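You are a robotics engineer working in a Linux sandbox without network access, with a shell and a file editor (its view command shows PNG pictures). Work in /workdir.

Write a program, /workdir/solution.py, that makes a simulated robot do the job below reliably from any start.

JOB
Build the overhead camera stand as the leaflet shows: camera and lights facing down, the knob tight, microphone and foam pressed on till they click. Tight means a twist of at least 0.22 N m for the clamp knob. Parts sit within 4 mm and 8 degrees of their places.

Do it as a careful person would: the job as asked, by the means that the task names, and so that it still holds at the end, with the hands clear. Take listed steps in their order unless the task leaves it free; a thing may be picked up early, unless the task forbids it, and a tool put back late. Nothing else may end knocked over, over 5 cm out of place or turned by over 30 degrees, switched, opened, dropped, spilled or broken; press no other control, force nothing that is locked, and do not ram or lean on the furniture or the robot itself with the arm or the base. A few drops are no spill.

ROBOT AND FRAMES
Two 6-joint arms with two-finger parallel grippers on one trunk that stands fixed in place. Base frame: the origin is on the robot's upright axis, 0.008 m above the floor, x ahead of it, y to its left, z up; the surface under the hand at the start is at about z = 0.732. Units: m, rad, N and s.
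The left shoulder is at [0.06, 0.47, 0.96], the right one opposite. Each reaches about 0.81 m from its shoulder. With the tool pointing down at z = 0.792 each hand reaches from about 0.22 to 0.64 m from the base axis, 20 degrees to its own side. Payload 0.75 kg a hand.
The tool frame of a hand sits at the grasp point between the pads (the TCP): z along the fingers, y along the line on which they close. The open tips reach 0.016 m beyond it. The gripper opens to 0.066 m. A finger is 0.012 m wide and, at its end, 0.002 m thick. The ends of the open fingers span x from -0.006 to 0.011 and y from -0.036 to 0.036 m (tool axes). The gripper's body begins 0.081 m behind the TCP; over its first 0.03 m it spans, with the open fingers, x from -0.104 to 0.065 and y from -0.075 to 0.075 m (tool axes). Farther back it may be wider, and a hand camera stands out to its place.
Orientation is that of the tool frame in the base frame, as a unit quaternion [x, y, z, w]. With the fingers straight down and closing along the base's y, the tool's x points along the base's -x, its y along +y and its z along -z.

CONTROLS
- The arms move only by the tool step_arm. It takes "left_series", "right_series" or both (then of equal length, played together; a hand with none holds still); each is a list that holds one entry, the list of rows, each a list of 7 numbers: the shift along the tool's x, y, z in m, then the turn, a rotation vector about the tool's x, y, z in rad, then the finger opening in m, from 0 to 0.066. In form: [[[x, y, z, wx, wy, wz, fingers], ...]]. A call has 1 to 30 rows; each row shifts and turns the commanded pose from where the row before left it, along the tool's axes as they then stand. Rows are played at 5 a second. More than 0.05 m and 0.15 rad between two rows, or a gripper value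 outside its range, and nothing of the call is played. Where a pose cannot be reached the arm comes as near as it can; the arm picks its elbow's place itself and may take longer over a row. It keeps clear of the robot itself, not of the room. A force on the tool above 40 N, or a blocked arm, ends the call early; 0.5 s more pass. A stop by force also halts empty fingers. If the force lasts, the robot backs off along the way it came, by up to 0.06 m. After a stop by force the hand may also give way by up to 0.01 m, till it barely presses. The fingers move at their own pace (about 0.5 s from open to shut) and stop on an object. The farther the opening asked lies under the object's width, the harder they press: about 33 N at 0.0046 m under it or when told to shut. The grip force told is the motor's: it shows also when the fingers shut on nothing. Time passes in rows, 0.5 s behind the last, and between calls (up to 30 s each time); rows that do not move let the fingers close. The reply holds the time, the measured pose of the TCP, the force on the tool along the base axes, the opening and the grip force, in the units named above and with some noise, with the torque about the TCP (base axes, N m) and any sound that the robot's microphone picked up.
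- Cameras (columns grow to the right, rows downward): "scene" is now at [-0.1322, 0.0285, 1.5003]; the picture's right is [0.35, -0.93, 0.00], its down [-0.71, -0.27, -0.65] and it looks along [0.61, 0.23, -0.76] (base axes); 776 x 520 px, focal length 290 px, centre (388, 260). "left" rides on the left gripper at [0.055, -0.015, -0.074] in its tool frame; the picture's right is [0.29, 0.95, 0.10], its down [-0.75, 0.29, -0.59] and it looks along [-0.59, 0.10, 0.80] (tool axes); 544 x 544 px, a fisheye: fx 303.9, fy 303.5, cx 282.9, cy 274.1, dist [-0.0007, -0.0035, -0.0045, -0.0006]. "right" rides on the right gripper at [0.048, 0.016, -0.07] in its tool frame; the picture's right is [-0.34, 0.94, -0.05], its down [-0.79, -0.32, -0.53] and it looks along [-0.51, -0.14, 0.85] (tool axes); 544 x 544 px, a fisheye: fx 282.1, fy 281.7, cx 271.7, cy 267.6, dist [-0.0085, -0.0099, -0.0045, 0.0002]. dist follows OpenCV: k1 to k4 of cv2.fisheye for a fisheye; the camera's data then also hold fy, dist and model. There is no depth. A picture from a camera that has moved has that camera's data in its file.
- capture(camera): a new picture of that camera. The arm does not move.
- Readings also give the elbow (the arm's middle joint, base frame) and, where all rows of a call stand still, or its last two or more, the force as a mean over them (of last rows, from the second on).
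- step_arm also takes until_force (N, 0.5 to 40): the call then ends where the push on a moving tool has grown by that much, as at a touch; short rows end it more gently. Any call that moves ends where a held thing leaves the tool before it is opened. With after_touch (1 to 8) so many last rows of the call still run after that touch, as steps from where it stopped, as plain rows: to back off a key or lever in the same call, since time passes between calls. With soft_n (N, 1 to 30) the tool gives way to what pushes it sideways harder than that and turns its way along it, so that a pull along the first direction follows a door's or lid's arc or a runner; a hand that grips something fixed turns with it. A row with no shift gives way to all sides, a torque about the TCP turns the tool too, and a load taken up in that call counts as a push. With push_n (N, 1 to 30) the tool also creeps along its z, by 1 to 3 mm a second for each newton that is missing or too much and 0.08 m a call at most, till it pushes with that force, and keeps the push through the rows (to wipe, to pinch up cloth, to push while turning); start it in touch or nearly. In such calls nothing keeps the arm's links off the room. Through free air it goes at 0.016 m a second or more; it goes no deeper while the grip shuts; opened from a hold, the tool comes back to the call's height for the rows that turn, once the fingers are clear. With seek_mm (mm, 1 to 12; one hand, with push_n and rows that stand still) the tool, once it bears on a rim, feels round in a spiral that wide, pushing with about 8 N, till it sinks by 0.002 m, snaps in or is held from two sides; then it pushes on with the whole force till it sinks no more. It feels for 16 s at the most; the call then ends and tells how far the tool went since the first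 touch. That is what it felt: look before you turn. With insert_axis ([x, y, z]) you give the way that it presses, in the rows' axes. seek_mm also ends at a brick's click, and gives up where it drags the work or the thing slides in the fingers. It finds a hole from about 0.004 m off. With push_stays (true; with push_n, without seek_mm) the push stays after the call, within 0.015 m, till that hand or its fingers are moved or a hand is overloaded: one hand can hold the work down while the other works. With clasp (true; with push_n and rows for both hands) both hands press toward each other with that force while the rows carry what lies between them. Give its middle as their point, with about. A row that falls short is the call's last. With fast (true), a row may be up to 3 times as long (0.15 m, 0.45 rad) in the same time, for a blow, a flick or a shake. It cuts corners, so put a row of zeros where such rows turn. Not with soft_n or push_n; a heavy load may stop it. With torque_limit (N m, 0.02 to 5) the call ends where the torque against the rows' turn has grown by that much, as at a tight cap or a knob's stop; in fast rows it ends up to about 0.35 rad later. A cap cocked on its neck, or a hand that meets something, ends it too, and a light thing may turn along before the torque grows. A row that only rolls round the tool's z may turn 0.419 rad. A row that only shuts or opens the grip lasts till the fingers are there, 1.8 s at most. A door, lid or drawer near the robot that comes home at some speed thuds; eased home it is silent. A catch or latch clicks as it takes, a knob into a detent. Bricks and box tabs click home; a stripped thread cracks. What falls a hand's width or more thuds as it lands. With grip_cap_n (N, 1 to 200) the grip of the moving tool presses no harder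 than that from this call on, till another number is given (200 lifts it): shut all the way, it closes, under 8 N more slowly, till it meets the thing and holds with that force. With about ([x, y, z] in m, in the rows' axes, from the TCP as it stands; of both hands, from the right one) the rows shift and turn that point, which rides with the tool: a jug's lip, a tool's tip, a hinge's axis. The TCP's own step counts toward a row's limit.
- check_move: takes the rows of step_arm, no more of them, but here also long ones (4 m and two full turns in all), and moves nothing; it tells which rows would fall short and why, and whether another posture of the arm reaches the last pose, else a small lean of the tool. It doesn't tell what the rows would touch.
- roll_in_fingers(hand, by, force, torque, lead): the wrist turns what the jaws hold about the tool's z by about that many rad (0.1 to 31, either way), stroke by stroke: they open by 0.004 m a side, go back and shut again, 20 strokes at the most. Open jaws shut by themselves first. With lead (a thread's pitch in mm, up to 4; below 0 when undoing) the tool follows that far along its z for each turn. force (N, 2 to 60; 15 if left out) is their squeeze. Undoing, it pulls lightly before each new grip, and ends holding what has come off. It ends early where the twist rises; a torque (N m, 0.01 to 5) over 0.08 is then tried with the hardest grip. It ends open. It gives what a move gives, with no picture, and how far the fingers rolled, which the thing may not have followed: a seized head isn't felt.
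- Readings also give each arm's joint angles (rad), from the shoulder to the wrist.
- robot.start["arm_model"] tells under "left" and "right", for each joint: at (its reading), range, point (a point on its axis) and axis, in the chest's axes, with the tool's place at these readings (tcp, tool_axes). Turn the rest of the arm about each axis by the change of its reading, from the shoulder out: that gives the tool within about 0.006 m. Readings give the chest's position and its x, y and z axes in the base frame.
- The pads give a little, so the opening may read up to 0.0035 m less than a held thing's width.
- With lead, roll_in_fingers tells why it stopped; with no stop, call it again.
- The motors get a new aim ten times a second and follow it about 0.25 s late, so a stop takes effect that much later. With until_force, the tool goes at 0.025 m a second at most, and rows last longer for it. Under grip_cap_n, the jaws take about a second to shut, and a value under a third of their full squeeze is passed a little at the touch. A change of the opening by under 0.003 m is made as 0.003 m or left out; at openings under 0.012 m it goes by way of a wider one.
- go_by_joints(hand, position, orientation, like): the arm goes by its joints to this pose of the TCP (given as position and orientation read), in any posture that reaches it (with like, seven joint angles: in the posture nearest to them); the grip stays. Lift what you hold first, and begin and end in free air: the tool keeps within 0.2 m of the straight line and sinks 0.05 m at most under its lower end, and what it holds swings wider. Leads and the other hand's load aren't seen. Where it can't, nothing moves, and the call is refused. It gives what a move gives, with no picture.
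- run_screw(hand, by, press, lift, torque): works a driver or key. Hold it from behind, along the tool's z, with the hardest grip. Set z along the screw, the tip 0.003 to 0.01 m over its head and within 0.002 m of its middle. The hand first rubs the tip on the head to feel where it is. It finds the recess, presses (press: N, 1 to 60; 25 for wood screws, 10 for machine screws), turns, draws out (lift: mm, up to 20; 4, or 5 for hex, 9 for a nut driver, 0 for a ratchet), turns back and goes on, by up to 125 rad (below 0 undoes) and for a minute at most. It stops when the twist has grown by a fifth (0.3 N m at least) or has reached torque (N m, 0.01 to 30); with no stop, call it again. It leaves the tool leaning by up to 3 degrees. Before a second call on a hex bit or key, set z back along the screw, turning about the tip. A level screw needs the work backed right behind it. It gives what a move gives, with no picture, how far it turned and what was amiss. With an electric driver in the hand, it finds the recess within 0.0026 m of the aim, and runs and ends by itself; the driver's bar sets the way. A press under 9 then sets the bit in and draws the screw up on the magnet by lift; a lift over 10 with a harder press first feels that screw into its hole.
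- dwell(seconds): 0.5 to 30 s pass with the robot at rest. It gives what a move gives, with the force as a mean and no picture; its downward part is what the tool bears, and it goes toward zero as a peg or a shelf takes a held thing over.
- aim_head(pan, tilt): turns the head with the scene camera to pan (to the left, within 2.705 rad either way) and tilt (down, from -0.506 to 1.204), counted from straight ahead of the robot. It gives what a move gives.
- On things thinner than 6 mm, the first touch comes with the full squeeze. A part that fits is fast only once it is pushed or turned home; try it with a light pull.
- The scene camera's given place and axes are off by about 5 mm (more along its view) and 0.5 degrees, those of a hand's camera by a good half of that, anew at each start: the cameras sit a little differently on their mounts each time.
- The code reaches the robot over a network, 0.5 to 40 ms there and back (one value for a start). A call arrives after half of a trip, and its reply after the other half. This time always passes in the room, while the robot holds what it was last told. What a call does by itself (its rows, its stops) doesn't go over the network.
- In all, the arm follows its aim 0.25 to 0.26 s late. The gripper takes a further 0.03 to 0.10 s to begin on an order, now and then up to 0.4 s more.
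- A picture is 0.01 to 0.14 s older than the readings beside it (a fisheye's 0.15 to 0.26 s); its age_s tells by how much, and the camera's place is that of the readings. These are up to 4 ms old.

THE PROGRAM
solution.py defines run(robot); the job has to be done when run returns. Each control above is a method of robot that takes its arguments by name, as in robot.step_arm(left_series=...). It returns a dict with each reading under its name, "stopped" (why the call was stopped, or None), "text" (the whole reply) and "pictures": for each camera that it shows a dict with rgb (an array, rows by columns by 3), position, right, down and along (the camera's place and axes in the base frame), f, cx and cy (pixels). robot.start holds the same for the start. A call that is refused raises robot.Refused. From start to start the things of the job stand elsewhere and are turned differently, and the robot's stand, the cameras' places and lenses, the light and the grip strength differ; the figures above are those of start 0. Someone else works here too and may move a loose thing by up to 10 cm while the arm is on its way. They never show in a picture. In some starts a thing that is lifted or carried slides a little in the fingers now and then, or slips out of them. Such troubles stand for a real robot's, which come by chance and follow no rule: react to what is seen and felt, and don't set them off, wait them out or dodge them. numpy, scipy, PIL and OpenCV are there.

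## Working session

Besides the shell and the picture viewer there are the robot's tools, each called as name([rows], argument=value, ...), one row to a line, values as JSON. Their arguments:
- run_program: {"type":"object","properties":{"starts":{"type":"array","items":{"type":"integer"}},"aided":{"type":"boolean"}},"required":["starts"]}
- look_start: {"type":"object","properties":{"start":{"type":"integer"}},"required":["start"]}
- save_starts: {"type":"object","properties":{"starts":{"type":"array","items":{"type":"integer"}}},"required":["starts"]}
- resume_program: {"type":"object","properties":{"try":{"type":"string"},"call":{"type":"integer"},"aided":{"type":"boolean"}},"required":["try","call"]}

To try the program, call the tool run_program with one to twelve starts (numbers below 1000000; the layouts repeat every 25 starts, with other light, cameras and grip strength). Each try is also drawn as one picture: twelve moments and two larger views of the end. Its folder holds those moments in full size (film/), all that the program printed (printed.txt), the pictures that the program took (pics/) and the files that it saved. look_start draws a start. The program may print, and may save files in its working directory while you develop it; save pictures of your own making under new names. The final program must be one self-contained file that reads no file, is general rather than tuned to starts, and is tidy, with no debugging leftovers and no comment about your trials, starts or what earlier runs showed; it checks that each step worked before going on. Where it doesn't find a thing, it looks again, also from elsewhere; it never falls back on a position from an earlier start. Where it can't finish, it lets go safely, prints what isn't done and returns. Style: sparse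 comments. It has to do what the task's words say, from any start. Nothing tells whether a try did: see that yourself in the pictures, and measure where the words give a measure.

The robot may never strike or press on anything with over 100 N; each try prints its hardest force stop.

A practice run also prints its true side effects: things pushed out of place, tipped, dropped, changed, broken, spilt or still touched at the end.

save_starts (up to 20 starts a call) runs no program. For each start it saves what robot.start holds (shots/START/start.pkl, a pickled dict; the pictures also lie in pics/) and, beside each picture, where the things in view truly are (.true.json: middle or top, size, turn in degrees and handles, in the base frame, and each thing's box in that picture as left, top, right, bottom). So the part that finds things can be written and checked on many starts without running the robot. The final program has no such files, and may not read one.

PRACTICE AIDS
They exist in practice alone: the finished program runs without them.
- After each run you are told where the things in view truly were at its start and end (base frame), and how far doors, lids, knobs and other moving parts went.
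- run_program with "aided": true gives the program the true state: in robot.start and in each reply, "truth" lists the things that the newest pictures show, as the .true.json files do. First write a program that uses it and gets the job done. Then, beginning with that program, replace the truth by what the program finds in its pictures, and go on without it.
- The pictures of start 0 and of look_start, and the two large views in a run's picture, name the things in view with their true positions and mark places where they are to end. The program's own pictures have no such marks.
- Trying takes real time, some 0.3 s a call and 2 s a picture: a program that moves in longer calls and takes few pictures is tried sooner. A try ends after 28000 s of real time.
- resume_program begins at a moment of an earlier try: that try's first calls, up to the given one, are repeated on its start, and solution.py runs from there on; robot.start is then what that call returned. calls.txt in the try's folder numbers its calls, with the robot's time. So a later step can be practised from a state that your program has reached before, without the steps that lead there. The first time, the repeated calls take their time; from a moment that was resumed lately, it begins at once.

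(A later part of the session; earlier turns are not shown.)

```bash
cd /workdir && cat src/f_world.py src/g_space.py src/h_plan.py
```

```text
# ---------------------------------------------------------------- what is known

class Thing:
    def __init__(self, name, kind):
        self.name, self.kind = name, kind
        self.parent, self.local, self.shape, self.size = None, None, None, 1.0
        self.tried, self.trail, self.score = [], [], 0.0

    @property
    def known(self):
        return self.local is not None and (not isinstance(self.parent, Thing) or self.parent.known)

    @property
    def pose(self):
        return self.local if self.parent is None else self.parent.pose @ self.local

    @property
    def middle(self):
        return apply(self.pose, self.shape.middle)

    @property
    def solids(self):
        return placed(self.shape.solids, self.pose)

    @property
    def twins(self):
        """The turns of the part that make no difference."""
        centre = pose(p=self.shape.middle * Z)
        return centre @ self.kind.twins @ inv(centre)

    def rests(self):
        """The rotations in which the part can lie, the steadiest first."""
        pieces = self.shape.corners
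        centre = np.average([piece.mean(0) for piece in pieces], 0, [ConvexHull(piece).volume for piece in pieces])
        planes = np.unique(ConvexHull(self.shape.points).equations.round(6), axis=0)
        heights = -(planes[:, :3] @ centre + planes[:, 3])
        steady = (depth_in([planes], centre + heights[:, None] * planes[:, :3]) > -1e-5) & (heights < 3 * heights.min())
        ups = []
        for up in -planes[steady, :3][np.argsort(heights[steady])]:
            if all(angle(self.kind.twins[:, :3, :3] @ up, other).min() > 0.3 for other in ups):
                ups.append(up)
        return [swing(up, Z) for up in ups] if self.kind.seat else [np.eye(3)]

    def mistrust(self, grasp):
        """A cost on grasps like those that were tried already."""
        return sum(1.5 * np.exp(-((self.twins @ T - grasp)[:, :3] ** 2 @ [5, 5, 5, 1e4]).sum(1).min()) for T in self.tried)

    def around(self, point, R):
        """The pose with this rotation that has the part's middle at the point."""
        return pose(R, point - R @ self.shape.middle)

    def rides_on(self, other):
        return self is other or self.parent is other or isinstance(self.parent, Thing) and self.parent.rides_on(other)


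def doubt_of(shift, spin):
    return np.diag(np.r_[np.broadcast_to(shift, 3), np.broadcast_to(spin, 3)] ** 2)


SLACK = doubt_of(0.6 * MM, 0.0025)


class World:
    """A Kalman filter over the arms' errors, the kit's scale and the things' poses on their parents."""

    def __init__(self, robot, arms, things):
        self.robot, self.arms, self.things, self.head = robot, arms, things, Head()
        keys = [(arm, field) for arm in arms for field in ("offsets", "root", "slack", "mount")]
        keys += [(self.head, "mount")] + [(thing, "local") for thing in things]
        self.slot = {key: slice(6 * i + 1, 6 * i + 7) for i, key in enumerate(keys)}
        self.P = np.zeros((6 * len(keys) + 1,) * 2)
        self.P[0, 0] = 0.03 ** 2
        self.scale, self.drawn_scale, self.table_height = 0.97, None, 0.74
        self.last_seen = {arm: arm.q for arm in arms}
        for arm in arms:
            self.add((arm, "offsets"), doubt_of([0.02, 0.01, 0.012], [0.045, 0.035, 0.03]))
            self.add((arm, "root"), doubt_of(1.5 * MM, 0.002))
            self.add((arm, "slack"), SLACK)
            self.add((arm, "mount"), doubt_of(2.6 * MM, 0.006))
        self.redraw()

    def add(self, key, doubt):
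        self.P[self.slot[key], self.slot[key]] += doubt

    def redraw(self):
        self.drawn_scale = self.scale
        for thing in self.things:
            thing.shape = Shape(self.scale * thing.size, thing.kind.pitch)
            thing.kind.draw(thing.shape)
            thing.shape.finish()

    def put(self, thing, T, doubt, parent=None):
        """Forgets what was known of a thing and starts from pose T."""
        for arm in self.arms:
            arm.held = thing if arm is parent else None if arm.held is thing else arm.held
        thing.parent, thing.local = parent, T if parent is None else inv(parent.pose) @ T
        slot = self.slot[thing, "local"]
        self.P[slot], self.P[:, slot] = 0, 0
        self.loosen(thing, doubt)

    def forget(self, thing):
        if thing.known:
            thing.trail.append(np.r_[thing.middle[:2], self.table_height + 0.02])
        self.put(thing, None, doubt_of(0, 0))

    def loosen(self, thing, doubt, pivot=None):
        A = adjoint(pose(p=thing.shape.middle if pivot is None else pivot))
        A[:, 5] *= thing.kind.sides > 0
        self.add((thing, "local"), A @ doubt @ A.T)

    def effect(self, owner, frame):
        """How the state moves an arm's tool or a thing, as a step in the axes of frame."""
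        J, back = np.zeros((6, len(self.P))), inv(frame)
        while isinstance(owner, Thing):
            J[:, self.slot[owner, "local"]] = adjoint(back @ owner.pose)
            owner = owner.parent
        if owner in self.arms:
            frames = owner.frames(owner.q)
            J[:, self.slot[owner, "offsets"]] = np.array([adjoint(back @ F)[:, 3 + a] for F, a in zip(frames, AXES)]).T
            J[:, self.slot[owner, "root"]] = adjoint(back @ owner.root)
            J[:, self.slot[owner, "slack"]] = adjoint(back @ frames[-1])
        return J

    def aim_head(self, pan, tilt):
        self.robot.aim_head(pan=pan, tilt=tilt)
        self.head.mount = None
        self.add((self.head, "mount"), doubt_of([0.005, 0.005, 0.01], 0.009))
        return self.capture(self.head)

    def capture(self, arm):
        picture = self.robot.capture(camera=arm.name)["pictures"][arm.name]
        if arm is self.head:
            arm.mount = camera_pose(picture) if arm.mount is None else arm.mount
            return View(picture, arm)
        finer = solve_chain(inv(arm.shoulder) @ camera_pose(picture) @ inv(arm.rated_mount))
        finer = finer[abs(finer - arm.q).max(1).argmin()]
        if abs(finer - arm.q).max() < 0.02:
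            arm.q = finer
        kept = np.exp(-norm((arm.q - self.last_seen[arm]) * [2, 2, 2, 1, 1, 1]))
        slot = self.slot[arm, "slack"]
        self.P[slot] *= kept
        self.P[:, slot] *= kept
        self.P[slot, slot] += (1 - kept ** 2) * SLACK
        arm.slack, self.last_seen[arm] = step(kept * gap(np.eye(4), arm.slack)), arm.q
        return View(picture, arm)

    def obscure(self, view, thing):
        """Tells the view what may hide the thing."""
        solids = [s for t in self.things if t.known and t is not thing for s in placed(t.shape.solids[t.kind.floors:], t.pose)]
        solids += [s for arm in self.arms if arm is not view.camera for s in arm_solids(arm, arm.q)]
        view.blockers = view.fingers + placed(solids, inv(view.pose))

    def expect(self, view, thing):
        """Where a fresh view should show the thing, how that depends on the state, and its covariance."""
        T, camera = thing.pose, view.pose
        M = inv(camera) @ T
        J = self.effect(thing, T) - self.effect(view.camera, T)
        J[:, self.slot[view.camera, "mount"]] = -adjoint(inv(M))
        J[:3, 0] = inv(M)[:3, 3]
        M[:3, 3] *= self.drawn_scale / self.scale
        self.obscure(view, thing)
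        return M, J, J @ self.P @ J.T + doubt_of(0.02 * MM, 1e-4)

    def match(self, view, thing):
        M, _, S = self.expect(view, thing)
        e, _, normal = view.edges(thing.shape, M)
        if len(e) < 6:
            return Match(M)
        slopes = view.slopes(M, e[:, :3], normal)[1]
        spread = np.sqrt(np.percentile(((slopes @ S) * slopes).sum(1), 85))
        tries = [(M, (3, 2, 2))]
        if spread > 1:
            tries.append((M, (7, 4, 3, 2)))
        if spread > 2.5:
            start = view.slide(thing.shape, M, int(min(3 * spread, 60))).M
            tries += [(start, (4, 3, 2)), (start, (11, 7, 4, 3, 2))]
        matches = [view.fit(thing.shape, start, M, S, reaches) for start, reaches in tries]
        for match in matches:
            d = gap(M, match.M)
            match.surprise = d @ np.linalg.solve(S, d)
        return max(matches, key=lambda match: match.score * min(1, match.count / len(e)) - 0.002 * match.surprise)

    def absorb(self, view, thing, match):
        M, J, S = self.expect(view, thing)
        self.update(J, S, gap(M, match.M), match.information)

    def update(self, J, S, change, information):
        gain = self.P @ J.T @ np.linalg.inv(S)
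        self.P -= gain @ (S - np.linalg.inv(np.linalg.inv(S) + information)) @ gain.T
        self.P = (self.P + self.P.T) / 2
        dx = gain @ change
        self.scale *= 1 + dx[0]
        for (owner, field), slot in self.slot.items():
            value = getattr(owner, field)
            if value is not None:
                setattr(owner, field, value + dx[slot] if field == "offsets" else value @ step(dx[slot]))
        if abs(self.scale / self.drawn_scale - 1) > 0.002:
            self.redraw()

    def sight_fingers(self, view):
        """Corrects the camera's place on its hand by the look of the fingers."""
        arm, shape = view.camera, finger_shape(view.camera.width)
        M, J = inv(arm.mount), np.zeros((6, len(self.P)))
        J[:, self.slot[arm, "mount"]] = -adjoint(arm.mount)
        S = J @ self.P @ J.T + doubt_of(0.1 * MM, 0.001)
        view.blockers = []
        match = max((view.fit(shape, start, M, S, reaches) for start in (M, view.slide(shape, M, 30).M)
                     for reaches in ((4, 3, 2), (16, 10, 6, 3, 2))), key=lambda match: match.score)
        view.blockers = view.fingers
        if match.score > 0.4:
            self.update(J, S, gap(M, match.M), match.information / 4)
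        return match


def arm_solids(arm, q):
    """The arm's hand and forearm as convex solids in the base frame."""
    frames = arm.frames(q)
    hand, forearm = finger_shape(arm.width), Shape(1)
    for limits in (((-22, 22), (-75, 75), (-108, -80)), ((20, 66), (-26, 26), (-98, -62)),
                   ((-104, -20), (-22, 22), (-140, -96)), ((-30, 30), (-30, 30), (-230, -108))):
        hand.solid(list(itertools.product(*limits)))
    forearm.solid(list(itertools.product((-30, 30), (-30, 30), (-30, 300))))
    return placed(hand.solids, frames[-1]) + placed(forearm.solids, frames[2])


# ---------------------------------------------------------------- free space

@functools.lru_cache(64)
def hand_balls(opening):
    """Balls that cover the hand, as rows of centre and radius in the tool's frame."""
    finger = []
    for z in (15.6, 11, 5, -2, -10, -19, -30):
        u = (16 - z) / 46
        finger += [(x, y, z, 0.4 + 1.5 * u) for x in np.linspace(-1.3 - 16 * u, 8.4 + 9 * u, 3)
                   for y in (0.4 + 4 * u, 1.6 + 20 * u)]
    finger += [(x, 14, z, 15) for x in (-12, 2, 17) for z in (-46, -66)]
    balls = [(x, k * (y + opening / MM / 2), z, r) for x, y, z, r in finger for k in (-1, 1)]
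    balls += [(x, y, -95, 20) for x in (-10, 10) for y in range(-63, 64, 21)]
    balls += [(x, y, z, r) for x, z, r in ((53, -76, 18), (33, -88, 16), (-86, -115, 24), (-52, -125, 24))
              for y in (-12, 12)]
    balls += [(0, 0, -130, 31), (0, 0, -165, 36), (0, 0, -200, 38)]
    return np.array(balls) * MM


def load_balls(thing, local):
    points = thing.shape.edges[:, :3]
    points = points[np.unique((points / 0.008).round(), axis=0, return_index=True)[1]]
    return np.c_[apply(local, points), np.full(len(points), 2 * MM)]


def slab(x, y, z):
    return np.unique(ConvexHull(list(itertools.product(x, y, z))).equations.round(7), axis=0)


ROOM = [slab((-0.4, 0.2), (-0.8, 0.8), (0, 0.92)), slab((-1, 2), (0.71, 1), (0, 2))]
LEVERS = np.array([3, 3, 3, 1, 1, 0.7])
LIFTS = np.array([(0, -a, b, 0, (a - b) / 2, 0) for a, b in ((0.12, 0), (0.25, 0), (0.3, 0.3), (0.45, 0.15), (0.75, 0.4))])


class Space:
    """What one arm has to keep clear of just now."""

    def __init__(self, world, arm, leave_out=(), alone=False):
        self.arm, self.floor = arm, world.table_height
        self.groups = [(t.middle, t.shape.radius, t.solids) for t in world.things
                       if t.known and not t.rides_on(arm) and t not in leave_out]
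        self.groups.append((np.zeros(3), 9, ROOM))
        for other in world.arms:
            for q in [other.q, *other.intent] if other is not arm and not alone else ():
                frames = other.frames(q)
                load = placed(other.held.shape.solids, frames[-1] @ other.held.local) if other.held else []
                self.groups.append((frames[3][:3, 3], 0.36, arm_solids(other, q) + load))

    def clearance(self, centres, radii, worth=1):
        points = centres.reshape(-1, 3)
        room = np.minimum(points[:, 2] - self.floor, 0.1)
        for middle, radius, solids in self.groups:
            near = np.flatnonzero(((points - middle) ** 2).sum(1) < (radius + 0.065) ** 2)
            for some in np.array_split(near, 1 + len(near) // 8000) if len(near) else ():
                room[some] = np.minimum(room[some], -depth_in(solids, points[some]))
        return ((room.reshape(centres.shape[:-1]) - radii) * worth).min(-1)

    def around_hand(self, T, opening):
        """The hand's clearance, that of its bulky parts counting for less."""
        balls = hand_balls(opening)
        return self.clearance(apply(T, balls[:, :3]), balls[:, 3], np.where(balls[:, 3] > 0.01, 0.3, 1))

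    def around_forearm(self, q):
        return self.clearance(apply(self.arm.frames(q)[2], np.outer(np.linspace(0.05, 0.27, 6), Z)), 0.038)

    def around_arm(self, q):
        """The clearance of the hand, its load and the forearm in each posture."""
        arm, balls = self.arm, hand_balls(self.arm.width)
        if arm.held:
            balls = np.vstack([balls, load_balls(arm.held, arm.held.local)])
        return np.minimum(self.clearance(apply(arm.frames(q)[-1], balls[:, :3]), balls[:, 3]), self.around_forearm(q))

    def route(self, goal, margin=0.028):
        """Joint postures that lead to the goal through free space."""
        arm, start = self.arm, self.arm.q
        ends = self.around_arm(np.array([start, goal]))
        ends = np.minimum(0.65 * ends, ends - 4e-5 / margin)

        def is_free(a, b):
            q = np.linspace(a, b, 2 + int(norm((b - a) * LEVERS) / 0.08))
            away = norm((q[:, None] - [start, goal]) * LEVERS, axis=2)
            return (self.around_arm(q) > np.minimum((ends + 1.5 * margin * np.maximum(away - 0.25, 0)).min(1), margin)).all()

        stops = [start, goal]
        for q in (start, goal):
            T = arm.frames(q)[-1]
            backed = [arm.joints(moved(T, up * Z - back * T[:3, 2]), q)
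                      for back, up in ((0.04, 0), (0.09, 0), (0.15, 0), (0, 0.04), (0, 0.1), (0.05, 0.05),
                                       (0.08, 0.08 * T[2, 2]), (0.16, 0.12 * T[2, 2]))]
            stops += backed + [p + lift for p in (q, backed[1]) for lift in LIFTS]
        for u in (0.25, 0.5, 0.75):
            between = start + u * (goal - start)
            stops += [between + lift for lift in LIFTS] + [np.r_[arm.home[:3], between[3:]]]
        stops = np.vstack([stops[:2], np.clip(stops[2:], LOWEST + 0.05, HIGHEST - 0.05)])
        lengths = norm((stops[:, None] - stops) * LEVERS, axis=2)
        queue, reached = [(0, 0, [0])], set()
        while queue:
            _, gone, way = heapq.heappop(queue)
            if way[-1] in reached or len(way) > 1 and not is_free(*stops[way[-2:]]):
                continue
            if way[-1] == 1:
                return stops[way[1:]]
            reached.add(way[-1])
            for i, length in enumerate(gone + 0.3 + lengths[way[-1]]):
                heapq.heappush(queue, (length + lengths[i, 1], length, way + [i]))
        if margin > 0.005:
            return self.route(goal, margin / 2.5)
        raise Trouble(f"no free way for the {self.arm.name} arm")

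    def lookouts(self, point, distance, elevation=55 * DEG, bearing=None):
        """Postures from which the hand's camera sees a point, the best first."""
        arm = self.arm
        outward = heading(point - arm.shoulder[:3, 3])
        far, high, side, roll, lean = (a.ravel() for a in np.meshgrid(
            distance * np.array([1, 1.25, 1.6, 2.1]), np.arange(10, 86, 15) * DEG, np.arange(-80, 81, 20) * DEG,
            np.array([0, -50, 50, -100, 100, -150, 150]) * DEG, np.array([12, 24]) * DEG))
        T = turn(2, outward + side) @ turn(1, high - np.pi / 2) @ DOWN
        eyes = point - far[:, None] * T[:, :3, 2]
        T = T @ turn(2, roll) @ turn(1, lean)
        T = moved(T, eyes - apply(T, arm.mount[:3, 3]))
        q = arm.postures(T)
        cost = 4 * np.log(far / distance) + ((high - elevation) / 0.4) ** 2
        cost += (side / 1.5) ** 2 if bearing is None else (wrap(outward + side - bearing) / 0.4) ** 2
        cost = (cost[:, None] + 0.5 * strain(q) + 0.35 * abs(q - arm.q).max(-1)).ravel()
        order = np.argsort(cost)[:np.isfinite(cost).sum()]
        solids = [s for middle, radius, group in self.groups for s in group if depth_in([s], point[None])[0] < -0.02]
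        for some in np.array_split(order, 1 + len(order) // 30) if len(order) else ():
            postures = q.reshape(-1, 6)[some]
            yield from postures[(self.around_arm(postures) > 0.025) & ~hidden(solids, point, eyes[some // 2], 4 * MM)]


# ---------------------------------------------------------------- grasps

GAPS = np.array([14, 10, 7]) * MM       # how much wider than a part the fingers open, from roomy to tight
HOVERS = np.array([22, 15, 9]) * MM     # how high above a place a part is brought before it is lowered
SKEWS = np.array([0, -15, 15, -30, 30]) * DEG


class Grasp:
    """The tool's pose in a part's frame, with the part's width between the fingers."""

    def __init__(self, T, width, cost=0.0, firm=True):
        self.T, self.width, self.cost, self.firm = T, width, cost, firm
        self.openings = np.minimum(width + GAPS, WIDEST)

    def fits(self, thing):
        balls = np.vstack([hand_balls(self.openings[0]), hand_balls(self.width + (1.5 if self.firm else 7) * MM)])
        return (depth_in(thing.shape.solids, apply(self.T, balls[:, :3])) + balls[:, 3]).max() < 0


def grasps_of(thing, scale, rough):
    """The pinches of a part at every lean of the hand. Rough ones are skewed and serve only to carry it."""
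    grasps, kind = [], thing.kind
    for rank, (middle, axis, width, beyond) in enumerate(kind.grips):
        for y, skewed in itertools.product((axis, -axis)[:1 + kind.sides % 2], SKEWS if rough and kind.keyed else [0]):
            upright = pose(p=np.array(middle) * scale * MM) @ turn(2, skewed) @ pose(np.c_[np.cross(y, -Z), y, -Z])
            back = pose(p=np.array([-3.5, 0, beyond - 16 - 11 * abs(skewed)]) * MM)
            tools = upright @ turn(1, np.arange(-180, 180, 2.5 if rough and not skewed else 7.5) * DEG) @ back
            grasps += [Grasp(T, width * scale * MM * (1 + 0.7 * abs(skewed)), 0.6 * rank + 6 * abs(skewed), not skewed)
                       for T in tools]
    return grasps


class Place:
    """A pose of a part, with what it costs each arm to have it there in each grasp."""

    def __init__(self, thing, T, rise=0.0, drop=0.0, cost=0.0):
        self.T, self.rise, self.drop, self.cost = T, rise, drop, cost
        self.poses = T @ thing.twins

    def rate(self, arm, grasps, floor):
        """Costs by grasp, twin and wrist posture, leaving obstacles aside."""
        tools = self.poses @ np.array([grasp.T for grasp in grasps])[:, None]
        lean = angle(tools[..., :3, 2], -Z)
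        usable = lean < np.where(tools[..., 2, 3] - floor > 0.08, 95 * DEG, 62 * DEG)
        usable &= norm(apply(tools, -LINKS[6]) - arm.shoulder[:3, 3], axis=-1) < 0.605
        cost = np.full(lean.shape + (2,), np.inf, np.float32)
        T = tools[usable]
        q, above = arm.postures(T), arm.postures(moved(T, (self.rise + HOVERS[0]) * Z))
        cost[usable] = (np.maximum(strain(q), 0.7 * strain(above)) + (lean[usable, None] / (32 * DEG)) ** 2
                        + np.where(abs(q - above).max(-1) < 1, 0, np.inf))
        return cost

    def room(self, space, tools, opening, hover):
        """The hand's clearance at the place and on its ways in and out."""
        tools = moved(tools, self.drop * Z)
        ways = [tools @ pose(p=-u * hover * Z) for u in (0, 1, 2.2)]
        ways += [moved(tools, u * (self.rise - self.drop + hover) * Z) for u in (0.5, 1)]
        return space.around_hand(np.array(ways), opening).min(0)

    def crowding(self, space, grasp, twins):
        """What the obstacles add to those costs."""
        tools = self.poses[twins] @ grasp.T
        roomy, tight = (self.room(space, tools, grasp.openings[k], HOVERS[k]) for k in (0, -1))
        tight = np.minimum(tight, 0.3 * space.around_forearm(space.arm.postures(tools)[:, 0]))
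        cost = 3 * np.exp(-np.maximum(tight, -MM) / (1.5 * MM)) + 1.5 * np.exp(-np.maximum(roomy, 0) / (2 * MM))
        return np.where(tight > -MM, cost, np.inf)


class Stance:
    """One way of having a part at a place: the arm, its grasp and posture, and the part's pose."""

    def __init__(self, place, space, grasp, twin, branch, cost):
        self.place, self.arm, self.grasp, self.twin, self.cost = place, space.arm, grasp, twin, cost
        self.T = place.poses[twin]
        tool = self.T @ grasp.T
        self.q = self.arm.postures(tool)[branch]
        self.opening, self.hover = max(itertools.product(grasp.openings, HOVERS), key=lambda pair: (
            min(place.room(space, tool, *pair), 2.5 * MM) + 0.1 * sum(pair)))


class Planner:
    """Finds the cheapest chain of grasps that brings a part to one of its goals, by way of other places."""

    REGRIP = 5.0

    def __init__(self, world, thing, goals, stops=(), lift=0.0, rough=False):
        self.thing, self.spaces = thing, {arm: Space(world, arm, [thing], alone=True) for arm in world.arms}
        grasps = grasps_of(thing, world.scale, rough)
        self.holder = thing.parent if thing.parent in world.arms else None
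        if self.holder:
            grasps.append(Grasp(inv(thing.local), self.holder.grasp.width, np.inf, self.holder.grasp.firm))
        self.holds = list(itertools.product(world.arms, grasps))
        self.places = [*goals, *stops] + ([] if self.holder else [Place(thing, thing.pose, lift)])
        self.goals = len(goals)
        self.tables = [np.concatenate([place.rate(arm, grasps, world.table_height) for arm in world.arms])
                       for place in self.places]
        self.best = np.array([table.min((1, 2)) for table in self.tables])
        self.best[:self.goals, [not grasp.firm for _, grasp in self.holds]] = np.inf
        self.effort = np.array([grasp.cost + thing.mistrust(grasp.T) for grasp in grasps] * 2)
        self.checked, self.stances = set(), []

    def chain(self):
        """The cheapest list of (place, hold) by the present costs."""
        extra = np.array([place.cost for place in self.places])
        taking = self.best + self.effort
        remaining = np.where(np.arange(len(self.places)) < self.goals, extra, np.inf)
        for _ in range(4):
            holding = (self.best + remaining[:, None]).min(0)
            remaining[self.goals:] = (extra + self.REGRIP + (taking + holding).min(1))[self.goals:]
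        holding = (self.best + remaining[:, None]).min(0)
        links, place = [], len(self.places) - 1
        if self.holder:
            hold = max(i for i, (arm, _) in enumerate(self.holds) if arm is self.holder)
            place, total = (self.best[:, hold] + remaining).argmin(), holding[hold]
            links.append((place, hold))
        else:
            total = remaining[place] - self.REGRIP
        while np.isfinite(total) and place >= self.goals:
            hold = (taking[place] + holding).argmin()
            links.append((place, hold))
            place = (self.best[:, hold] + remaining).argmin()
            links.append((place, hold))
        return links, total

    def solve(self):
        """Checks the cheapest chains for obstacles till one stands, and returns its cost."""
        while True:
            links, total = self.chain()
            if not np.isfinite(total):
                return total
            if self.checked.issuperset(links):
                for p, h in links:
                    (arm, grasp), choice = self.holds[h], divmod(self.tables[p][h].argmin(), 2)
                    self.stances.append(Stance(self.places[p], self.spaces[arm], grasp, *choice, self.best[p, h]))
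                return total
            for p, h in set(links) - self.checked:
                (arm, grasp), costs = self.holds[h], self.tables[p][h]
                twins = np.flatnonzero(np.isfinite(costs).any(1))
                costs[twins] += self.places[p].crowding(self.spaces[arm], grasp, twins)[:, None]
                self.best[p, h] = costs.min()
                self.checked.add((p, h))
                if np.isfinite(grasp.cost) and not grasp.fits(self.thing):
                    self.best[:, h] = np.inf
```

```bash
cd /workdir && cat dev/dbg.py dev/main.py dev/ed.py dev/sum.py dev/lg.sh dev/ck.py; df -h /workdir | tail -1; du -sh runs
```

```text
# ---- development only
import pickle, time, os, sys
cv2.setNumThreads(1)
np.set_printoptions(suppress=True, linewidth=200, precision=3)
_n = [0]; _lf = []; _clock = [0, 0]
def _draw(v, items, size=400, crop=True):
    im = (255 * (v.image[..., ::-1].clip(0, 255) / 255.) ** .7).astype('u1')
    al = np.vstack(list(items) + [np.zeros((0, 2))])
    if crop and len(al): c = (al.min(0) + al.max(0)) / 2; r = (al.max(0) - al.min(0)).max() / 2 + 35
    else: c = np.array(im.shape[1::-1]) / 2; r = c.max()
    z = size / 2 / r
    im = cv2.warpAffine(im, np.array([[z, 0, size / 2 - z * c[0]], [0, z, size / 2 - z * c[1]]]), (size, size), flags=cv2.INTER_CUBIC)
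    for u in (al - c) * z + size / 2: cv2.circle(im, (int(u[0] * 16), int(u[1] * 16)), 8, (0, 255, 0), -1, cv2.LINE_AA, 4)
    return im
def _save(v, items, tag, **k):
    os.makedirs('dbg', exist_ok=True); _n[0] += 1
    im = _draw(v, items, **k); cv2.putText(im, '%d %s' % (_n[0], tag), (4, 16), 0, .55, (0, 255, 255), 1, cv2.LINE_AA)
    cv2.imwrite('dbg/%04d.jpg' % _n[0], im); return _n[0]
def _f(x):
    if isinstance(x, np.ndarray): return '[' + ' '.join(('%.3f' if abs(x).max() < 1.3 and len(x) < 4 else '%.1f') % y for y in x.ravel()) + ']'
    if isinstance(x, (list, tuple)): return '(' + ' '.join(map(_f, x)) + ')'
    return '%.4g' % x if isinstance(x, (float, np.floating)) else str(x)
def log(*a):
    if not _lf: _lf.append(open('log.txt', 'w'))
    print(_clock[0], *map(_f, a), file=_lf[0], flush=True)
def log_match(w, v, th, m, tag, good):
    if m.count < 6: return
    n = _save(v, [v.edges(th.shape, m.M)[1]], '%s %s %.2f' % (v.camera.name[0], th.name, m.score))
    log('    see', n, v.camera.name[0], th.name, tag, 'ok' if good else 'BAD', '%.2f n%d s%.0f' % (m.score, m.count, m.surprise),
        gap(inv(v.pose) @ th.pose @ pose(p=th.shape.middle), m.M @ pose(p=th.shape.middle)) * 1000 if th.known else '')
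def log_view(v, things, tag):
    v.blockers = []; log('    view', _save(v, [v.edges(t.shape, inv(v.pose) @ t.pose)[1] for t in things], tag, size=700), tag)
def log_arm(a, tag, *rest):
    log('  ', a.name[0], tag, *rest, 'F', a.force * 1.0, 'w %.1f' % (a.width * 1000), a.reply.get('heard', ''))
class Recorder:
    def __init__(s, robot):
        s._r = robot; s.start = robot.start; s.Refused = robot.Refused; s._f = open('rec.pkl', 'wb'); s._put('start', {}, robot.start)
    def _put(s, name, k, r):
        if isinstance(r, dict): r = dict(r, pictures={c: {a: b for a, b in p.items() if a != 'rgb'} for c, p in r.get('pictures', {}).items()})
        pickle.dump((name, k, r), s._f); s._f.flush()
    def __getattr__(s, name):
        def call(**k):
            _clock[0] += 1
            try: r = getattr(s._r, name)(**k)
            except s.Refused as e: s._put(name, k, str(e)); log('REFUSED', name, e); raise
            s._put(name, k, r); _clock[1] = r.get('time_s', _clock[1])
            if r.get('heard') or r.get('stopped'): log('EVENT', r.get('heard'), r.get('stopped'))
            for a in ('left', 'right'):
                if norm(r.get(a + '_wrist_force', 0)) > 18: log('FORCE', a, r[a + '_wrist_force'])
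            return r
        return call
class _P(pickle.Pickler):
    def persistent_id(s, o):
        if isinstance(o, Recorder): return 'robot'
        if isinstance(o, Kind): return 'K' + [n for n in KIT if KIT[n] is o][0]
        if isinstance(o, type) and globals().get(o.__name__) is o and o.__module__ == Kind.__module__: return 'C' + o.__name__
def log_checkpoint(b, tag):
    os.makedirs('ck', exist_ok=True); _P(open('ck/%d.pkl' % _clock[0], 'wb')).dump(b)
    log('=====', tag, 't %.0f cpu %.0f' % (_clock[1], time.process_time()))
def restore(path, robot):
    class U(pickle.Unpickler):
        def persistent_load(s, i): return robot if i == 'robot' else KIT[i[1:]] if i[0] == 'K' else globals()[i[1:]]
    b = U(open(path, 'rb')).load(); b.world.redraw(); _clock[0] = int(os.path.basename(path)[:-4]); return b
_run = run
def run(robot):
    r = Recorder(robot)
    if robot.start['time_s'] > 1:
        import json
        b = restore(json.load(open('/workdir/tmp/resume.json'))['ck'], r)
        b.prepare = lambda: None
        class Again:
            def __new__(c, robot): globals()['Builder'] = type(b); return b
        _ck = log_checkpoint
        def prepare(): del b.prepare
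        b.prepare = prepare; globals()['Builder'] = Again
    _run(r); log('===== END t %.0f cpu %.0f' % (_clock[1], time.process_time()))
def ed(f,*pairs):
    p='/workdir/'+(f if '/' in f else 'src/'+f);s=open(p).read()
    for a,b in zip(pairs[::2],pairs[1::2]):
        assert s.count(a)==1,(f,s.count(a),a)
        s=s.replace(a,b)
    open(p,'w').write(s)
def between(f,a,b,new):
    p='/workdir/'+(f if '/' in f else 'src/'+f);s=open(p).read();assert s.count(a)==1,(f,s.count(a),a)
    i=s.index(a);j=s.index(b,i+1) if b else len(s)
    open(p,'w').write(s[:i]+new+s[j:])
import sys,glob,re
for d in sorted(sum((glob.glob('/workdir/runs/'+a) for a in sys.argv[1:]),[])):
    out=[];cur=None
    for l in open(d+'/log.txt'):
        w=l.split()
        if len(w)<2: continue
        if w[1]=='=====': out.append([w[2][:4]+'@'+w[0],0,[]]);end=l
        elif not out: 
            if w[1] in('TROUBLE','EVENT','FORCE','REFUSED'): print(l[:100])
        elif len(w)>2 and w[2]=='over': out[-1][1]+=1
        elif w[1] in('TROUBLE','EVENT','FORCE','REFUSED'):
            x=' '.join(w[:1]+w[2:])[:70].replace(' None','')
            if w[1]=='FORCE': x='F%.0f'%sum(float(v.strip('[]()'))**2 for v in w[3:6])**.5
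            out[-1][2].append(x)
        elif w[1]=='twists': out[-1][1]+=1;tw=max(map(int,re.search(r'\((.*)\)',l)[1].split()));out[-1][2]=[x for x in out[-1][2] if not x.startswith('tw')]+['tw%d'%tw]
    print(d.split('/')[-1],' '.join(a+('x%d'%n if n else '')+('['+'; '.join(e)+']' if e else '') for a,n,e in out),' '.join(end.split()[-4:]) if out else '')
#!/bin/bash
# lg.sh run from to [grep]
awk -v a=$2 -v b=$3 '$1>=a && $1<=b' /workdir/runs/$1/log.txt | grep -E "${4:-.}" | sed 's/  */ /g' | cut -c1-${W:-170}
exec(open('/workdir/dev/data.py').read())
sys.path.insert(0,'/workdir/dev');import replay
def ck(run,n):
    n=max(int(os.path.basename(f)[:-4]) for f in glob.glob('/workdir/runs/%s/ck/*.pkl'%run) if int(os.path.basename(f)[:-4])<=n)
    class U(pickle.Unpickler):
        def persistent_load(s,i): return None if i=='robot' else KIT[i[1:]] if i[0]=='K' else globals()[i[1:]]
    b=U(open('/workdir/runs/%s/ck/%d.pkl'%(run,n),'rb')).load();b.world.redraw();return b
@functools.lru_cache(4)
def rec(run): return replay.load('/workdir/runs/'+run)
def pic(b,run,n):
    R=rec(run);n=next(i for i in range(n,len(R)) if R[i][0]=='capture');c=R[n][1]['camera'];k=sum(isinstance(r,dict) and c in r['pictures'] for _,_,r in R[:n])
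    f=sorted(glob.glob('/workdir/runs/%s/pics/*_%s.png'%(run,c)),key=lambda f:int(os.path.basename(f).split('_')[0]))[k];p=dict(R[n][2]['pictures'][c],rgb=cv2.imread(f)[...,::-1].copy())
    for a in b.arms:
        a.read(next(r for _,_,r in R[n::-1] if isinstance(r,dict) and a.name+'_joint angles' in r))
    class F:
        def capture(camera): return {'pictures':{c:p}}
    b.world.robot=F;v=b.world.capture(b.world.head if c=='scene' else b.arms[c=='right']);v.rgb=p['rgb'];return v
def overlay(b,v,things,size=500):
    im=cv2.resize((255*(v.rgb/255.)**.75).astype('u1'),None,fx=2,fy=2,interpolation=cv2.INTER_CUBIC)
    for t in things:
        if t.known:
            for u in v.edges(t.shape,b.world.expect(v,t)[0])[1]: cv2.circle(im,(int(u[0]*32+8),int(u[1]*32+8)),20,(0,255,0),-1,cv2.LINE_AA,4)
    return im
/dev/vda        252G  3.3G   78G   5% /
1.7G	runs
```

run_program(starts=[1,3,6,8,21,23])

```text
start 1: the program ran to its end; ended at 363 s after 265 calls; force stops 0; side effects: none; picture: runs/020_start1/film.png
truly, at the start (base frame, m): stand base middle [0.455, 0.027, 0.789], turned 146.0 degrees; post middle [0.625, 0.028, 0.766], turned -36.0 degrees; lamp yoke middle [0.645, 0.285, 0.774], turned 71.0 degrees; spacer block middle [0.603, 0.391, 0.764], turned -67.0 degrees; boom middle [0.494, -0.14, 0.779], turned -89.0 degrees; washer middle [0.55, 0.261, 0.765], turned 79.0 degrees; counterweight middle [0.39, 0.239, 0.758], turned 79.0 degrees; camera middle [0.342, -0.145, 0.763], turned -68.0 degrees; puck light middle [0.528, 0.197, 0.77], turned 54.0 degrees; puck light middle [0.489, 0.257, 0.77], turned 109.0 degrees; spare battery middle [0.356, -0.26, 0.764], turned -50.0 degrees; clamp knob middle [0.369, 0.18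, 0.759], turned -30.0 degrees; microphone middle [0.628, -0.346, 0.765], turned 105.0 degrees; foam windshield middle [0.552, -0.414, 0.761], turned 165.0 degrees; camera stand board middle [0.554, 0.035, 0.757], turned -98.0 degrees
truly, at the end (base frame, m): stand base middle [0.455, 0.027, 0.789], turned 146.0 degrees; post middle [0.463, 0.039, 0.778], turned 15.0 degrees; lamp yoke middle [0.645, 0.285, 0.774], turned 71.0 degrees; spacer block middle [0.603, 0.391, 0.764], turned -67.0 degrees; boom middle [0.494, -0.14, 0.779], turned -89.0 degrees; washer middle [0.55, 0.261, 0.765], turned 79.0 degrees; counterweight middle [0.39, 0.239, 0.758], turned 79.0 degrees; camera middle [0.342, -0.145, 0.763], turned -68.0 degrees; puck light middle [0.528, 0.197, 0.77], turned 54.0 degrees; puck light middle [0.489, 0.257, 0.77], turned 109.0 degrees; spare battery middle [0.356, -0.26, 0.764], turned -50.0 degrees; clamp knob middle [0.369, 0.18, 0.759], turned -30.0 degrees; microphone middle [0.627, -0.346, 0.765], turned -176.0 degrees; foam windshield middle [0.552, -0.414, 0.761], turned 165.0 degrees
Stopped: the post isn't mounted: the stand isn't where it was.
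Not done: post, yoke, spacer, boom, washer, knob, battery, first light, second light, weight, camera, microphone, foam.

start 3: the program ran to its end; ended at 2327 s after 1572 calls; force stops 0; side effects: none; picture: runs/020_start3/film.png
truly, at the start (base frame, m): stand base middle [0.479, -0.037, 0.777], turned -105.0 degrees; post middle [0.648, -0.077, 0.754], turned -54.0 degrees; lamp yoke middle [0.701, 0.269, 0.757], turned -28.0 degrees; spacer block middle [0.619, 0.157, 0.751], turned 158.0 degrees; boom middle [0.388, -0.376, 0.76], turned -151.0 degrees; washer middle [0.536, 0.183, 0.753], turned 81.0 degrees; counterweight middle [0.42, 0.138, 0.753], turned 60.0 degrees; camera middle [0.628, -0.301, 0.759], turned 36.0 degrees; puck light middle [0.512, 0.336, 0.758], turned -109.0 degrees; puck light middle [0.429, 0.194, 0.758], turned -179.0 degrees; spare battery middle [0.348, -0.23, 0.751], turned -160.0 degrees; clamp knob middle [0.525, 0.11, 0.754], turned -147.0 degrees; microphone middle [0.446, -0.175, 0.753], turned -59.0 degrees; foam windshield middle [0.518, -0.405, 0.757], turned 112.0 degrees; camera stand board middle [0.543, -0.042, 0.745], turned -97.0 degrees
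truly, at the end (base frame, m): stand base middle [0.477, -0.036, 0.777], turned -103.0 degrees; post middle [0.535, -0.049, 0.863], turned -13.0 degrees; lamp yoke middle [0.495, -0.041, 0.91], turned -103.0 degrees; spacer block middle [0.534, -0.049, 0.928], turned -103.0 degrees; boom middle [0.509, -0.044, 0.949], turned -103.0 degrees; washer middle [0.534, -0.05, 0.957], turned 158.0 degrees; counterweight middle [0.585, -0.061, 0.951], turned 98.0 degrees; camera middle [0.441, -0.027, 0.949], turned -103.0 degrees; puck light middle [0.354, -0.191, 0.756], turned -93.0 degrees; puck light middle [0.455, -0.113, 0.91], turned 44.0 degrees; spare battery middle [0.522, -0.107, 0.767], turned 76.0 degrees; clamp knob middle [0.534, -0.049, 0.968], turned -28.0 degrees; microphone middle [0.489, -0.039, 0.96], turned -90.0 degrees; foam windshield middle [0.518, -0.405, 0.757], turned 112.0 degrees
Stopped: the microphone isn't mounted: it can't be found.
Not done: microphone, foam.

start 6: the program ran to its end; ended at 361 s after 251 calls; force stops 0; side effects: none; picture: runs/020_start6/film.png
truly, at the start (base frame, m): stand base middle [0.503, 0.039, 0.785], turned -86.0 degrees; post middle [0.647, 0.061, 0.762], turned -65.0 degrees; lamp yoke middle [0.612, 0.367, 0.768], turned 117.0 degrees; spacer block middle [0.466, 0.193, 0.76], turned 120.0 degrees; boom middle [0.483, -0.141, 0.773], turned -80.0 degrees; washer middle [0.507, 0.266, 0.761], turned -114.0 degrees; counterweight middle [0.368, 0.171, 0.754], turned -80.0 degrees; camera middle [0.507, -0.291, 0.767], turned -176.0 degrees; puck light middle [0.424, 0.409, 0.766], turned 18.0 degrees; puck light middle [0.41, 0.361, 0.766], turned -111.0 degrees; spare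 battery middle [0.695, -0.128, 0.761], turned 61.0 degrees; clamp knob middle [0.602, 0.161, 0.762], turned -30.0 degrees; microphone middle [0.558, -0.347, 0.754], turned -45.0 degrees; foam windshield middle [0.627, -0.17, 0.765], turned -139.0 degrees; camera stand board middle [0.544, 0.048, 0.753], turned -89.0 degrees; camera stand leaflet middle [0.836, 0.14, 0.879], turned -85.0 degrees
truly, at the end (base frame, m): stand base middle [0.503, 0.039, 0.785], turned -86.0 degrees; post middle [0.431, 0.034, 0.774], turned 7.0 degrees; lamp yoke middle [0.612, 0.367, 0.768], turned 117.0 degrees; spacer block middle [0.466, 0.193, 0.76], turned 120.0 degrees; boom middle [0.483, -0.141, 0.773], turned -80.0 degrees; washer middle [0.507, 0.266, 0.761], turned -114.0 degrees; counterweight middle [0.368, 0.171, 0.754], turned -80.0 degrees; camera middle [0.507, -0.291, 0.767], turned -176.0 degrees; puck light middle [0.424, 0.409, 0.766], turned 18.0 degrees; puck light middle [0.411, 0.361, 0.766], turned -111.0 degrees; spare battery middle [0.695, -0.128, 0.761], turned 61.0 degrees; clamp knob middle [0.602, 0.161, 0.762], turned -30.0 degrees; microphone middle [0.558, -0.347, 0.754], turned -45.0 degrees; foam windshield middle [0.627, -0.17, 0.765], turned -139.0 degrees
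Stopped: the post isn't mounted: the stand isn't where it was.
Not done: post, yoke, spacer, boom, washer, knob, battery, first light, second light, weight, camera, microphone, foam.

start 8: the program ran to its end; ended at 2224 s after 1308 calls; force stops 0; side effects: none; picture: runs/020_start8/film.png
truly, at the start (base frame, m): stand base middle [0.426, 0.14, 0.772], turned -88.0 degrees; post middle [0.591, 0.125, 0.748], turned -52.0 degrees; lamp yoke middle [0.561, 0.33, 0.755], turned 168.0 degrees; spacer block middle [0.303, 0.08, 0.737], turned -154.0 degrees; boom middle [0.466, -0.058, 0.761], turned -88.0 degrees; washer middle [0.439, 0.354, 0.747], turned -94.0 degrees; counterweight middle [0.305, 0.32, 0.744], turned -71.0 degrees; camera middle [0.501, -0.21, 0.753], turned 180.0 degrees; puck light middle [0.345, 0.386, 0.752], turned 130.0 degrees; puck light middle [0.282, 0.463, 0.75], turned -92.0 degrees; spare battery middle [0.555, -0.256, 0.747], turned 57.0 degrees; clamp knob middle [0.423, 0.484, 0.748], turned -72.0 degrees; microphone middle [0.402, -0.106, 0.747], turned 13.0 degrees; foam windshield middle [0.34, -0.212, 0.751], turned -44.0 degrees; camera stand board middle [0.483, 0.121, 0.739], turned -88.0 degrees; camera stand leaflet middle [0.783, 0.026, 0.856], turned -90.0 degrees
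truly, at the end (base frame, m): stand base middle [0.425, 0.141, 0.772], turned -88.0 degrees; post middle [0.486, 0.143, 0.861], turned -88.0 degrees; lamp yoke middle [0.444, 0.141, 0.909], turned -88.0 degrees; spacer block middle [0.485, 0.143, 0.927], turned -88.0 degrees; boom middle [0.459, 0.142, 0.95], turned -88.0 degrees; washer middle [0.485, 0.142, 0.958], turned 159.0 degrees; counterweight middle [0.303, 0.32, 0.744], turned -69.0 degrees; camera middle [0.5, -0.209, 0.753], turned 180.0 degrees; puck light middle [0.344, 0.387, 0.752], turned 130.0 degrees; puck light middle [0.282, 0.463, 0.75], turned -92.0 degrees; spare battery middle [0.49, 0.082, 0.763], turned 87.0 degrees; clamp knob middle [0.485, 0.143, 0.969], turned 5.0 degrees; microphone middle [0.401, -0.105, 0.747], turned 100.0 degrees; foam windshield middle [0.339, -0.212, 0.751], turned -44.0 degrees
Stopped: the battery isn't mounted: no free way for the left arm.
Not done: battery, first light, second light, weight, camera, microphone, foam.

start 21: the program ran to its end; ended at 1853 s after 1245 calls; force stops 0; side effects: none; picture: runs/020_start21/film.png
truly, at the start (base frame, m): stand base middle [0.384, 0.086, 0.779], turned -89.0 degrees; post middle [0.532, 0.063, 0.756], turned -43.0 degrees; lamp yoke middle [0.566, 0.39, 0.757], turned -146.0 degrees; spacer block middle [0.574, 0.182, 0.753], turned -55.0 degrees; boom middle [0.446, -0.091, 0.768], turned -86.0 degrees; washer middle [0.4, 0.295, 0.754], turned -90.0 degrees; counterweight middle [0.275, 0.127, 0.751], turned -114.0 degrees; camera middle [0.593, -0.099, 0.76], turned 151.0 degrees; puck light middle [0.365, 0.462, 0.756], turned -21.0 degrees; puck light middle [0.309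, 0.238, 0.759], turned -145.0 degrees; spare battery middle [0.313, -0.174, 0.755], turned 19.0 degrees; clamp knob middle [0.301, 0.457, 0.748], turned -146.0 degrees; microphone middle [0.557, -0.281, 0.755], turned -178.0 degrees; foam windshield middle [0.625, 0.041, 0.75], turned -98.0 degrees; camera stand board middle [0.451, 0.07, 0.746], turned -86.0 degrees
truly, at the end (base frame, m): stand base middle [0.384, 0.086, 0.779], turned -89.0 degrees; post middle [0.443, 0.087, 0.865], turned -89.0 degrees; lamp yoke middle [0.403, 0.086, 0.912], turned -89.0 degrees; spacer block middle [0.443, 0.086, 0.929], turned -89.0 degrees; boom middle [0.417, 0.086, 0.951], turned -89.0 degrees; washer middle [0.443, 0.086, 0.958], turned 157.0 degrees; counterweight middle [0.496, 0.087, 0.953], turned -82.0 degrees; camera middle [0.346, 0.086, 0.951], turned -89.0 degrees; puck light middle [0.372, 0.009, 0.912], turned 156.0 degrees; puck light middle [0.369, 0.162, 0.913], turned 41.0 degrees; spare battery middle [0.445, 0.028, 0.768], turned -88.0 degrees; clamp knob middle [0.442, 0.086, 0.969], turned 24.0 degrees; microphone middle [0.396, 0.086, 0.962], turned -89.0 degrees; foam windshield middle [0.396, 0.086, 0.981], turned -107.0 degrees
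The stand is built.

start 23: the program ran to its end; ended at 532 s after 371 calls; force stops 0; side effects: none; picture: runs/020_start23/film.png
truly, at the start (base frame, m): stand base middle [0.392, 0.011, 0.773], turned -94.0 degrees; post middle [0.512, -0.025, 0.75], turned -63.0 degrees; lamp yoke middle [0.55, 0.246, 0.757], turned -96.0 degrees; spacer block middle [0.453, 0.16, 0.747], turned -99.0 degrees; boom middle [0.347, -0.217, 0.759], turned -71.0 degrees; washer middle [0.432, 0.222, 0.748], turned -102.0 degrees; counterweight middle [0.298, 0.276, 0.745], turned -2.0 degrees; camera middle [0.443, -0.389, 0.754], turned 134.0 degrees; puck light middle [0.425, 0.382, 0.753], turned -48.0 degrees; puck light middle [0.327, 0.189, 0.753], turned 41.0 degrees; spare battery middle [0.522, -0.321, 0.749], turned -1.0 degrees; clamp knob middle [0.619, 0.049, 0.744], turned -162.0 degrees; microphone middle [0.579, -0.123, 0.748], turned -94.0 degrees; foam windshield middle [0.618, -0.18, 0.744], turned -8.0 degrees; camera stand board middle [0.439, -0.01, 0.74], turned -96.0 degrees; camera stand leaflet middle [0.756, -0.056, 0.868], turned -101.0 degrees
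truly, at the end (base frame, m): stand base middle [0.392, 0.011, 0.773], turned -94.0 degrees; post middle [0.453, 0.006, 0.861], turned 86.0 degrees; lamp yoke middle [0.292, 0.076, 0.758], turned 39.0 degrees; spacer block middle [0.453, 0.16, 0.747], turned -99.0 degrees; boom middle [0.347, -0.217, 0.759], turned -71.0 degrees; washer middle [0.432, 0.222, 0.748], turned -102.0 degrees; counterweight middle [0.298, 0.276, 0.745], turned -2.0 degrees; camera middle [0.443, -0.389, 0.754], turned 134.0 degrees; puck light middle [0.425, 0.382, 0.753], turned -48.0 degrees; puck light middle [0.327, 0.189, 0.753], turned 41.0 degrees; spare battery middle [0.522, -0.321, 0.749], turned -1.0 degrees; clamp knob middle [0.619, 0.049, 0.744], turned -162.0 degrees; microphone middle [0.579, -0.123, 0.748], turned -94.0 degrees; foam windshield middle [0.618, -0.18, 0.744], turned -8.0 degrees
Stopped: the yoke isn't mounted: the stand isn't where it was.
Not done: yoke, spacer, boom, washer, knob, battery, first light, second light, weight, camera, microphone, foam.
```

```bash
cd /workdir; python3 dev/sum.py '020*'; awk 'NR%12==0' tmp/mem.txt | head -20
```

```text
020_start1 post@51 post@80[100 stopped in row 5 (left hand): the held thing left the tool; t; 101 the left arm stopped: stopped in row 5 (left hand): the held thing] post@104[135 the stand isn't where it was] post@138[146 the stand isn't where it was] post@149[157 the stand isn't where it was] post@160[168 the stand isn't where it was] post@171[179 the stand isn't where it was] post@182[190 the stand isn't where it was] post@193[201 the stand isn't where it was] post@204[212 the stand isn't where it was] post@215[223 the stand isn't where it was] post@226[234 the stand isn't where it was] post@237[245 the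 stand isn't where it was] END@265 t 363 cpu 50
020_start21 post@64x7 yoke@198x2 spac@250x2 boom@315x2 wash@375x1 knob@424x1 tigh@473x7[tw46] batt@657x2 firs@714x1 seco@755x1 weig@808[815 no free way for the left arm] weig@817[825 no free way for the left arm] weig@827[835 no free way for the left arm] weig@837[845 no free way for the left arm] weig@847[855 no free way for the left arm] weig@857[865 no free way for the left arm] weig@867[875 no free way for the left arm] weig@877[885 no free way for the left arm] weig@887[907 no free way for the left arm] weig@911x1 came@938[957 stopped in row 5 (right hand): the held thing left the tool; ; 958 the right arm stopped: stopped in row 5 (right hand): the held thi] came@961 came@996x2 micr@1097x1[1135 snap] foam@1140x1[1188 snap] END@1245 t 1853 cpu 273
020_start23 post@91[103 the post isn't where it was] post@105 post@139x1 yoke@197[222 the stand isn't where it was] yoke@225[233 the stand isn't where it was] yoke@236[244 the stand isn't where it was] yoke@247[255 the stand isn't where it was] yoke@258[266 the stand isn't where it was] yoke@269[277 the stand isn't where it was] yoke@280[288 the stand isn't where it was] yoke@291[299 the stand isn't where it was] yoke@302[310 the stand isn't where it was] yoke@313[321 the stand isn't where it was] yoke@324[332 the stand isn't where it was] yoke@335[343 the stand isn't where it was] yoke@346[354 the stand isn't where it was] END@371 t 532 cpu 100
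020_start3 post@52 post@82[107 the stand isn't where it was] post@110[118 the stand isn't where it was] post@121[129 the stand isn't where it was] post@132[140 the stand isn't where it was] post@143[151 the stand isn't where it was] post@154[162 the stand isn't where it was] post@165[173 the stand isn't where it was] post@176[184 the stand isn't where it was] post@187[195 the stand isn't where it was] post@198x5 yoke@286 yoke@317x2 spac@377 spac@410x2 boom@477x2 wash@522x2 knob@585x3 tigh@670x22[tw45] batt@1001x1 firs@1059 firs@1087x1 seco@1129x1 weig@1171x2 came@1230 came@1270x1 micr@1374x1[1422 snap; F21; 1423 step_arm row 1 steps farther than a row can; nothing moved; 1423 the right arm's move was refused: row 1 steps farther than a row ; F18] micr@1427[1430 thud stopped in row 7 (right hand): the held thing left the tool;; 1431 the right arm stopped: stopped in row 7 (right hand): the held th] micr@1434 END@1572 t 2327 cpu 271
020_start6 post@58 post@85[112 the stand isn't where it was] post@115[123 the stand isn't where it was] post@126[134 the stand isn't where it was] post@137[145 the stand isn't where it was] post@148[156 the stand isn't where it was] post@159[167 the stand isn't where it was] post@170[178 the stand isn't where it was] post@181[189 the stand isn't where it was] post@192[200 the stand isn't where it was] post@203[211 the stand isn't where it was] post@214[222 the stand isn't where it was] post@225[233 the stand isn't where it was] END@251 t 361 cpu 61
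020_start8 post@52x1 yoke@106x2 spac@173x2 boom@236 boom@266x2 wash@321[334 the washer isn't where it was] wash@336x3 knob@415x15[653 the knob doesn't go in] knob@657x4 tigh@736x8[tw47] batt@952x1 batt@1018[1021 no free way for the left arm] batt@1042[1045 no free way for the left arm] batt@1066[1069 no free way for the left arm] batt@1090[1093 no free way for the left arm] batt@1114[1117 no free way for the left arm] batt@1138[1141 no free way for the left arm] batt@1162[1165 no free way for the left arm] batt@1186[1189 no free way for the left arm] batt@1210[1213 no free way for the left arm] batt@1234[1237 no free way for the left arm] batt@1258[1261 no free way for the left arm] batt@1282[1285 no free way for the left arm] END@1308 t 2224 cpu 353
12:58:37 890 3094 1.48 157 144 139 127 125 106 16 15 15 15 15 15 
13:04:37 707 3277 0.63 154 152 114 106 16 15 15 15 14 
13:10:38 634 3350 0.12 158 136 102 16 16 15 14 
13:16:38 662 3322 0.00 158 136 136 16 16 15 14 
13:22:38 635 3349 0.35 158 136 115 16 16 15 14 
13:28:38 627 3356 0.70 158 141 112 16 16 16 14 
13:34:39 594 3390 0.77 142 137 110 16 16 16 14 
13:40:39 557 3427 0.65 155 142 16 16 14 
13:46:39 406 3578 0.35 14 
```

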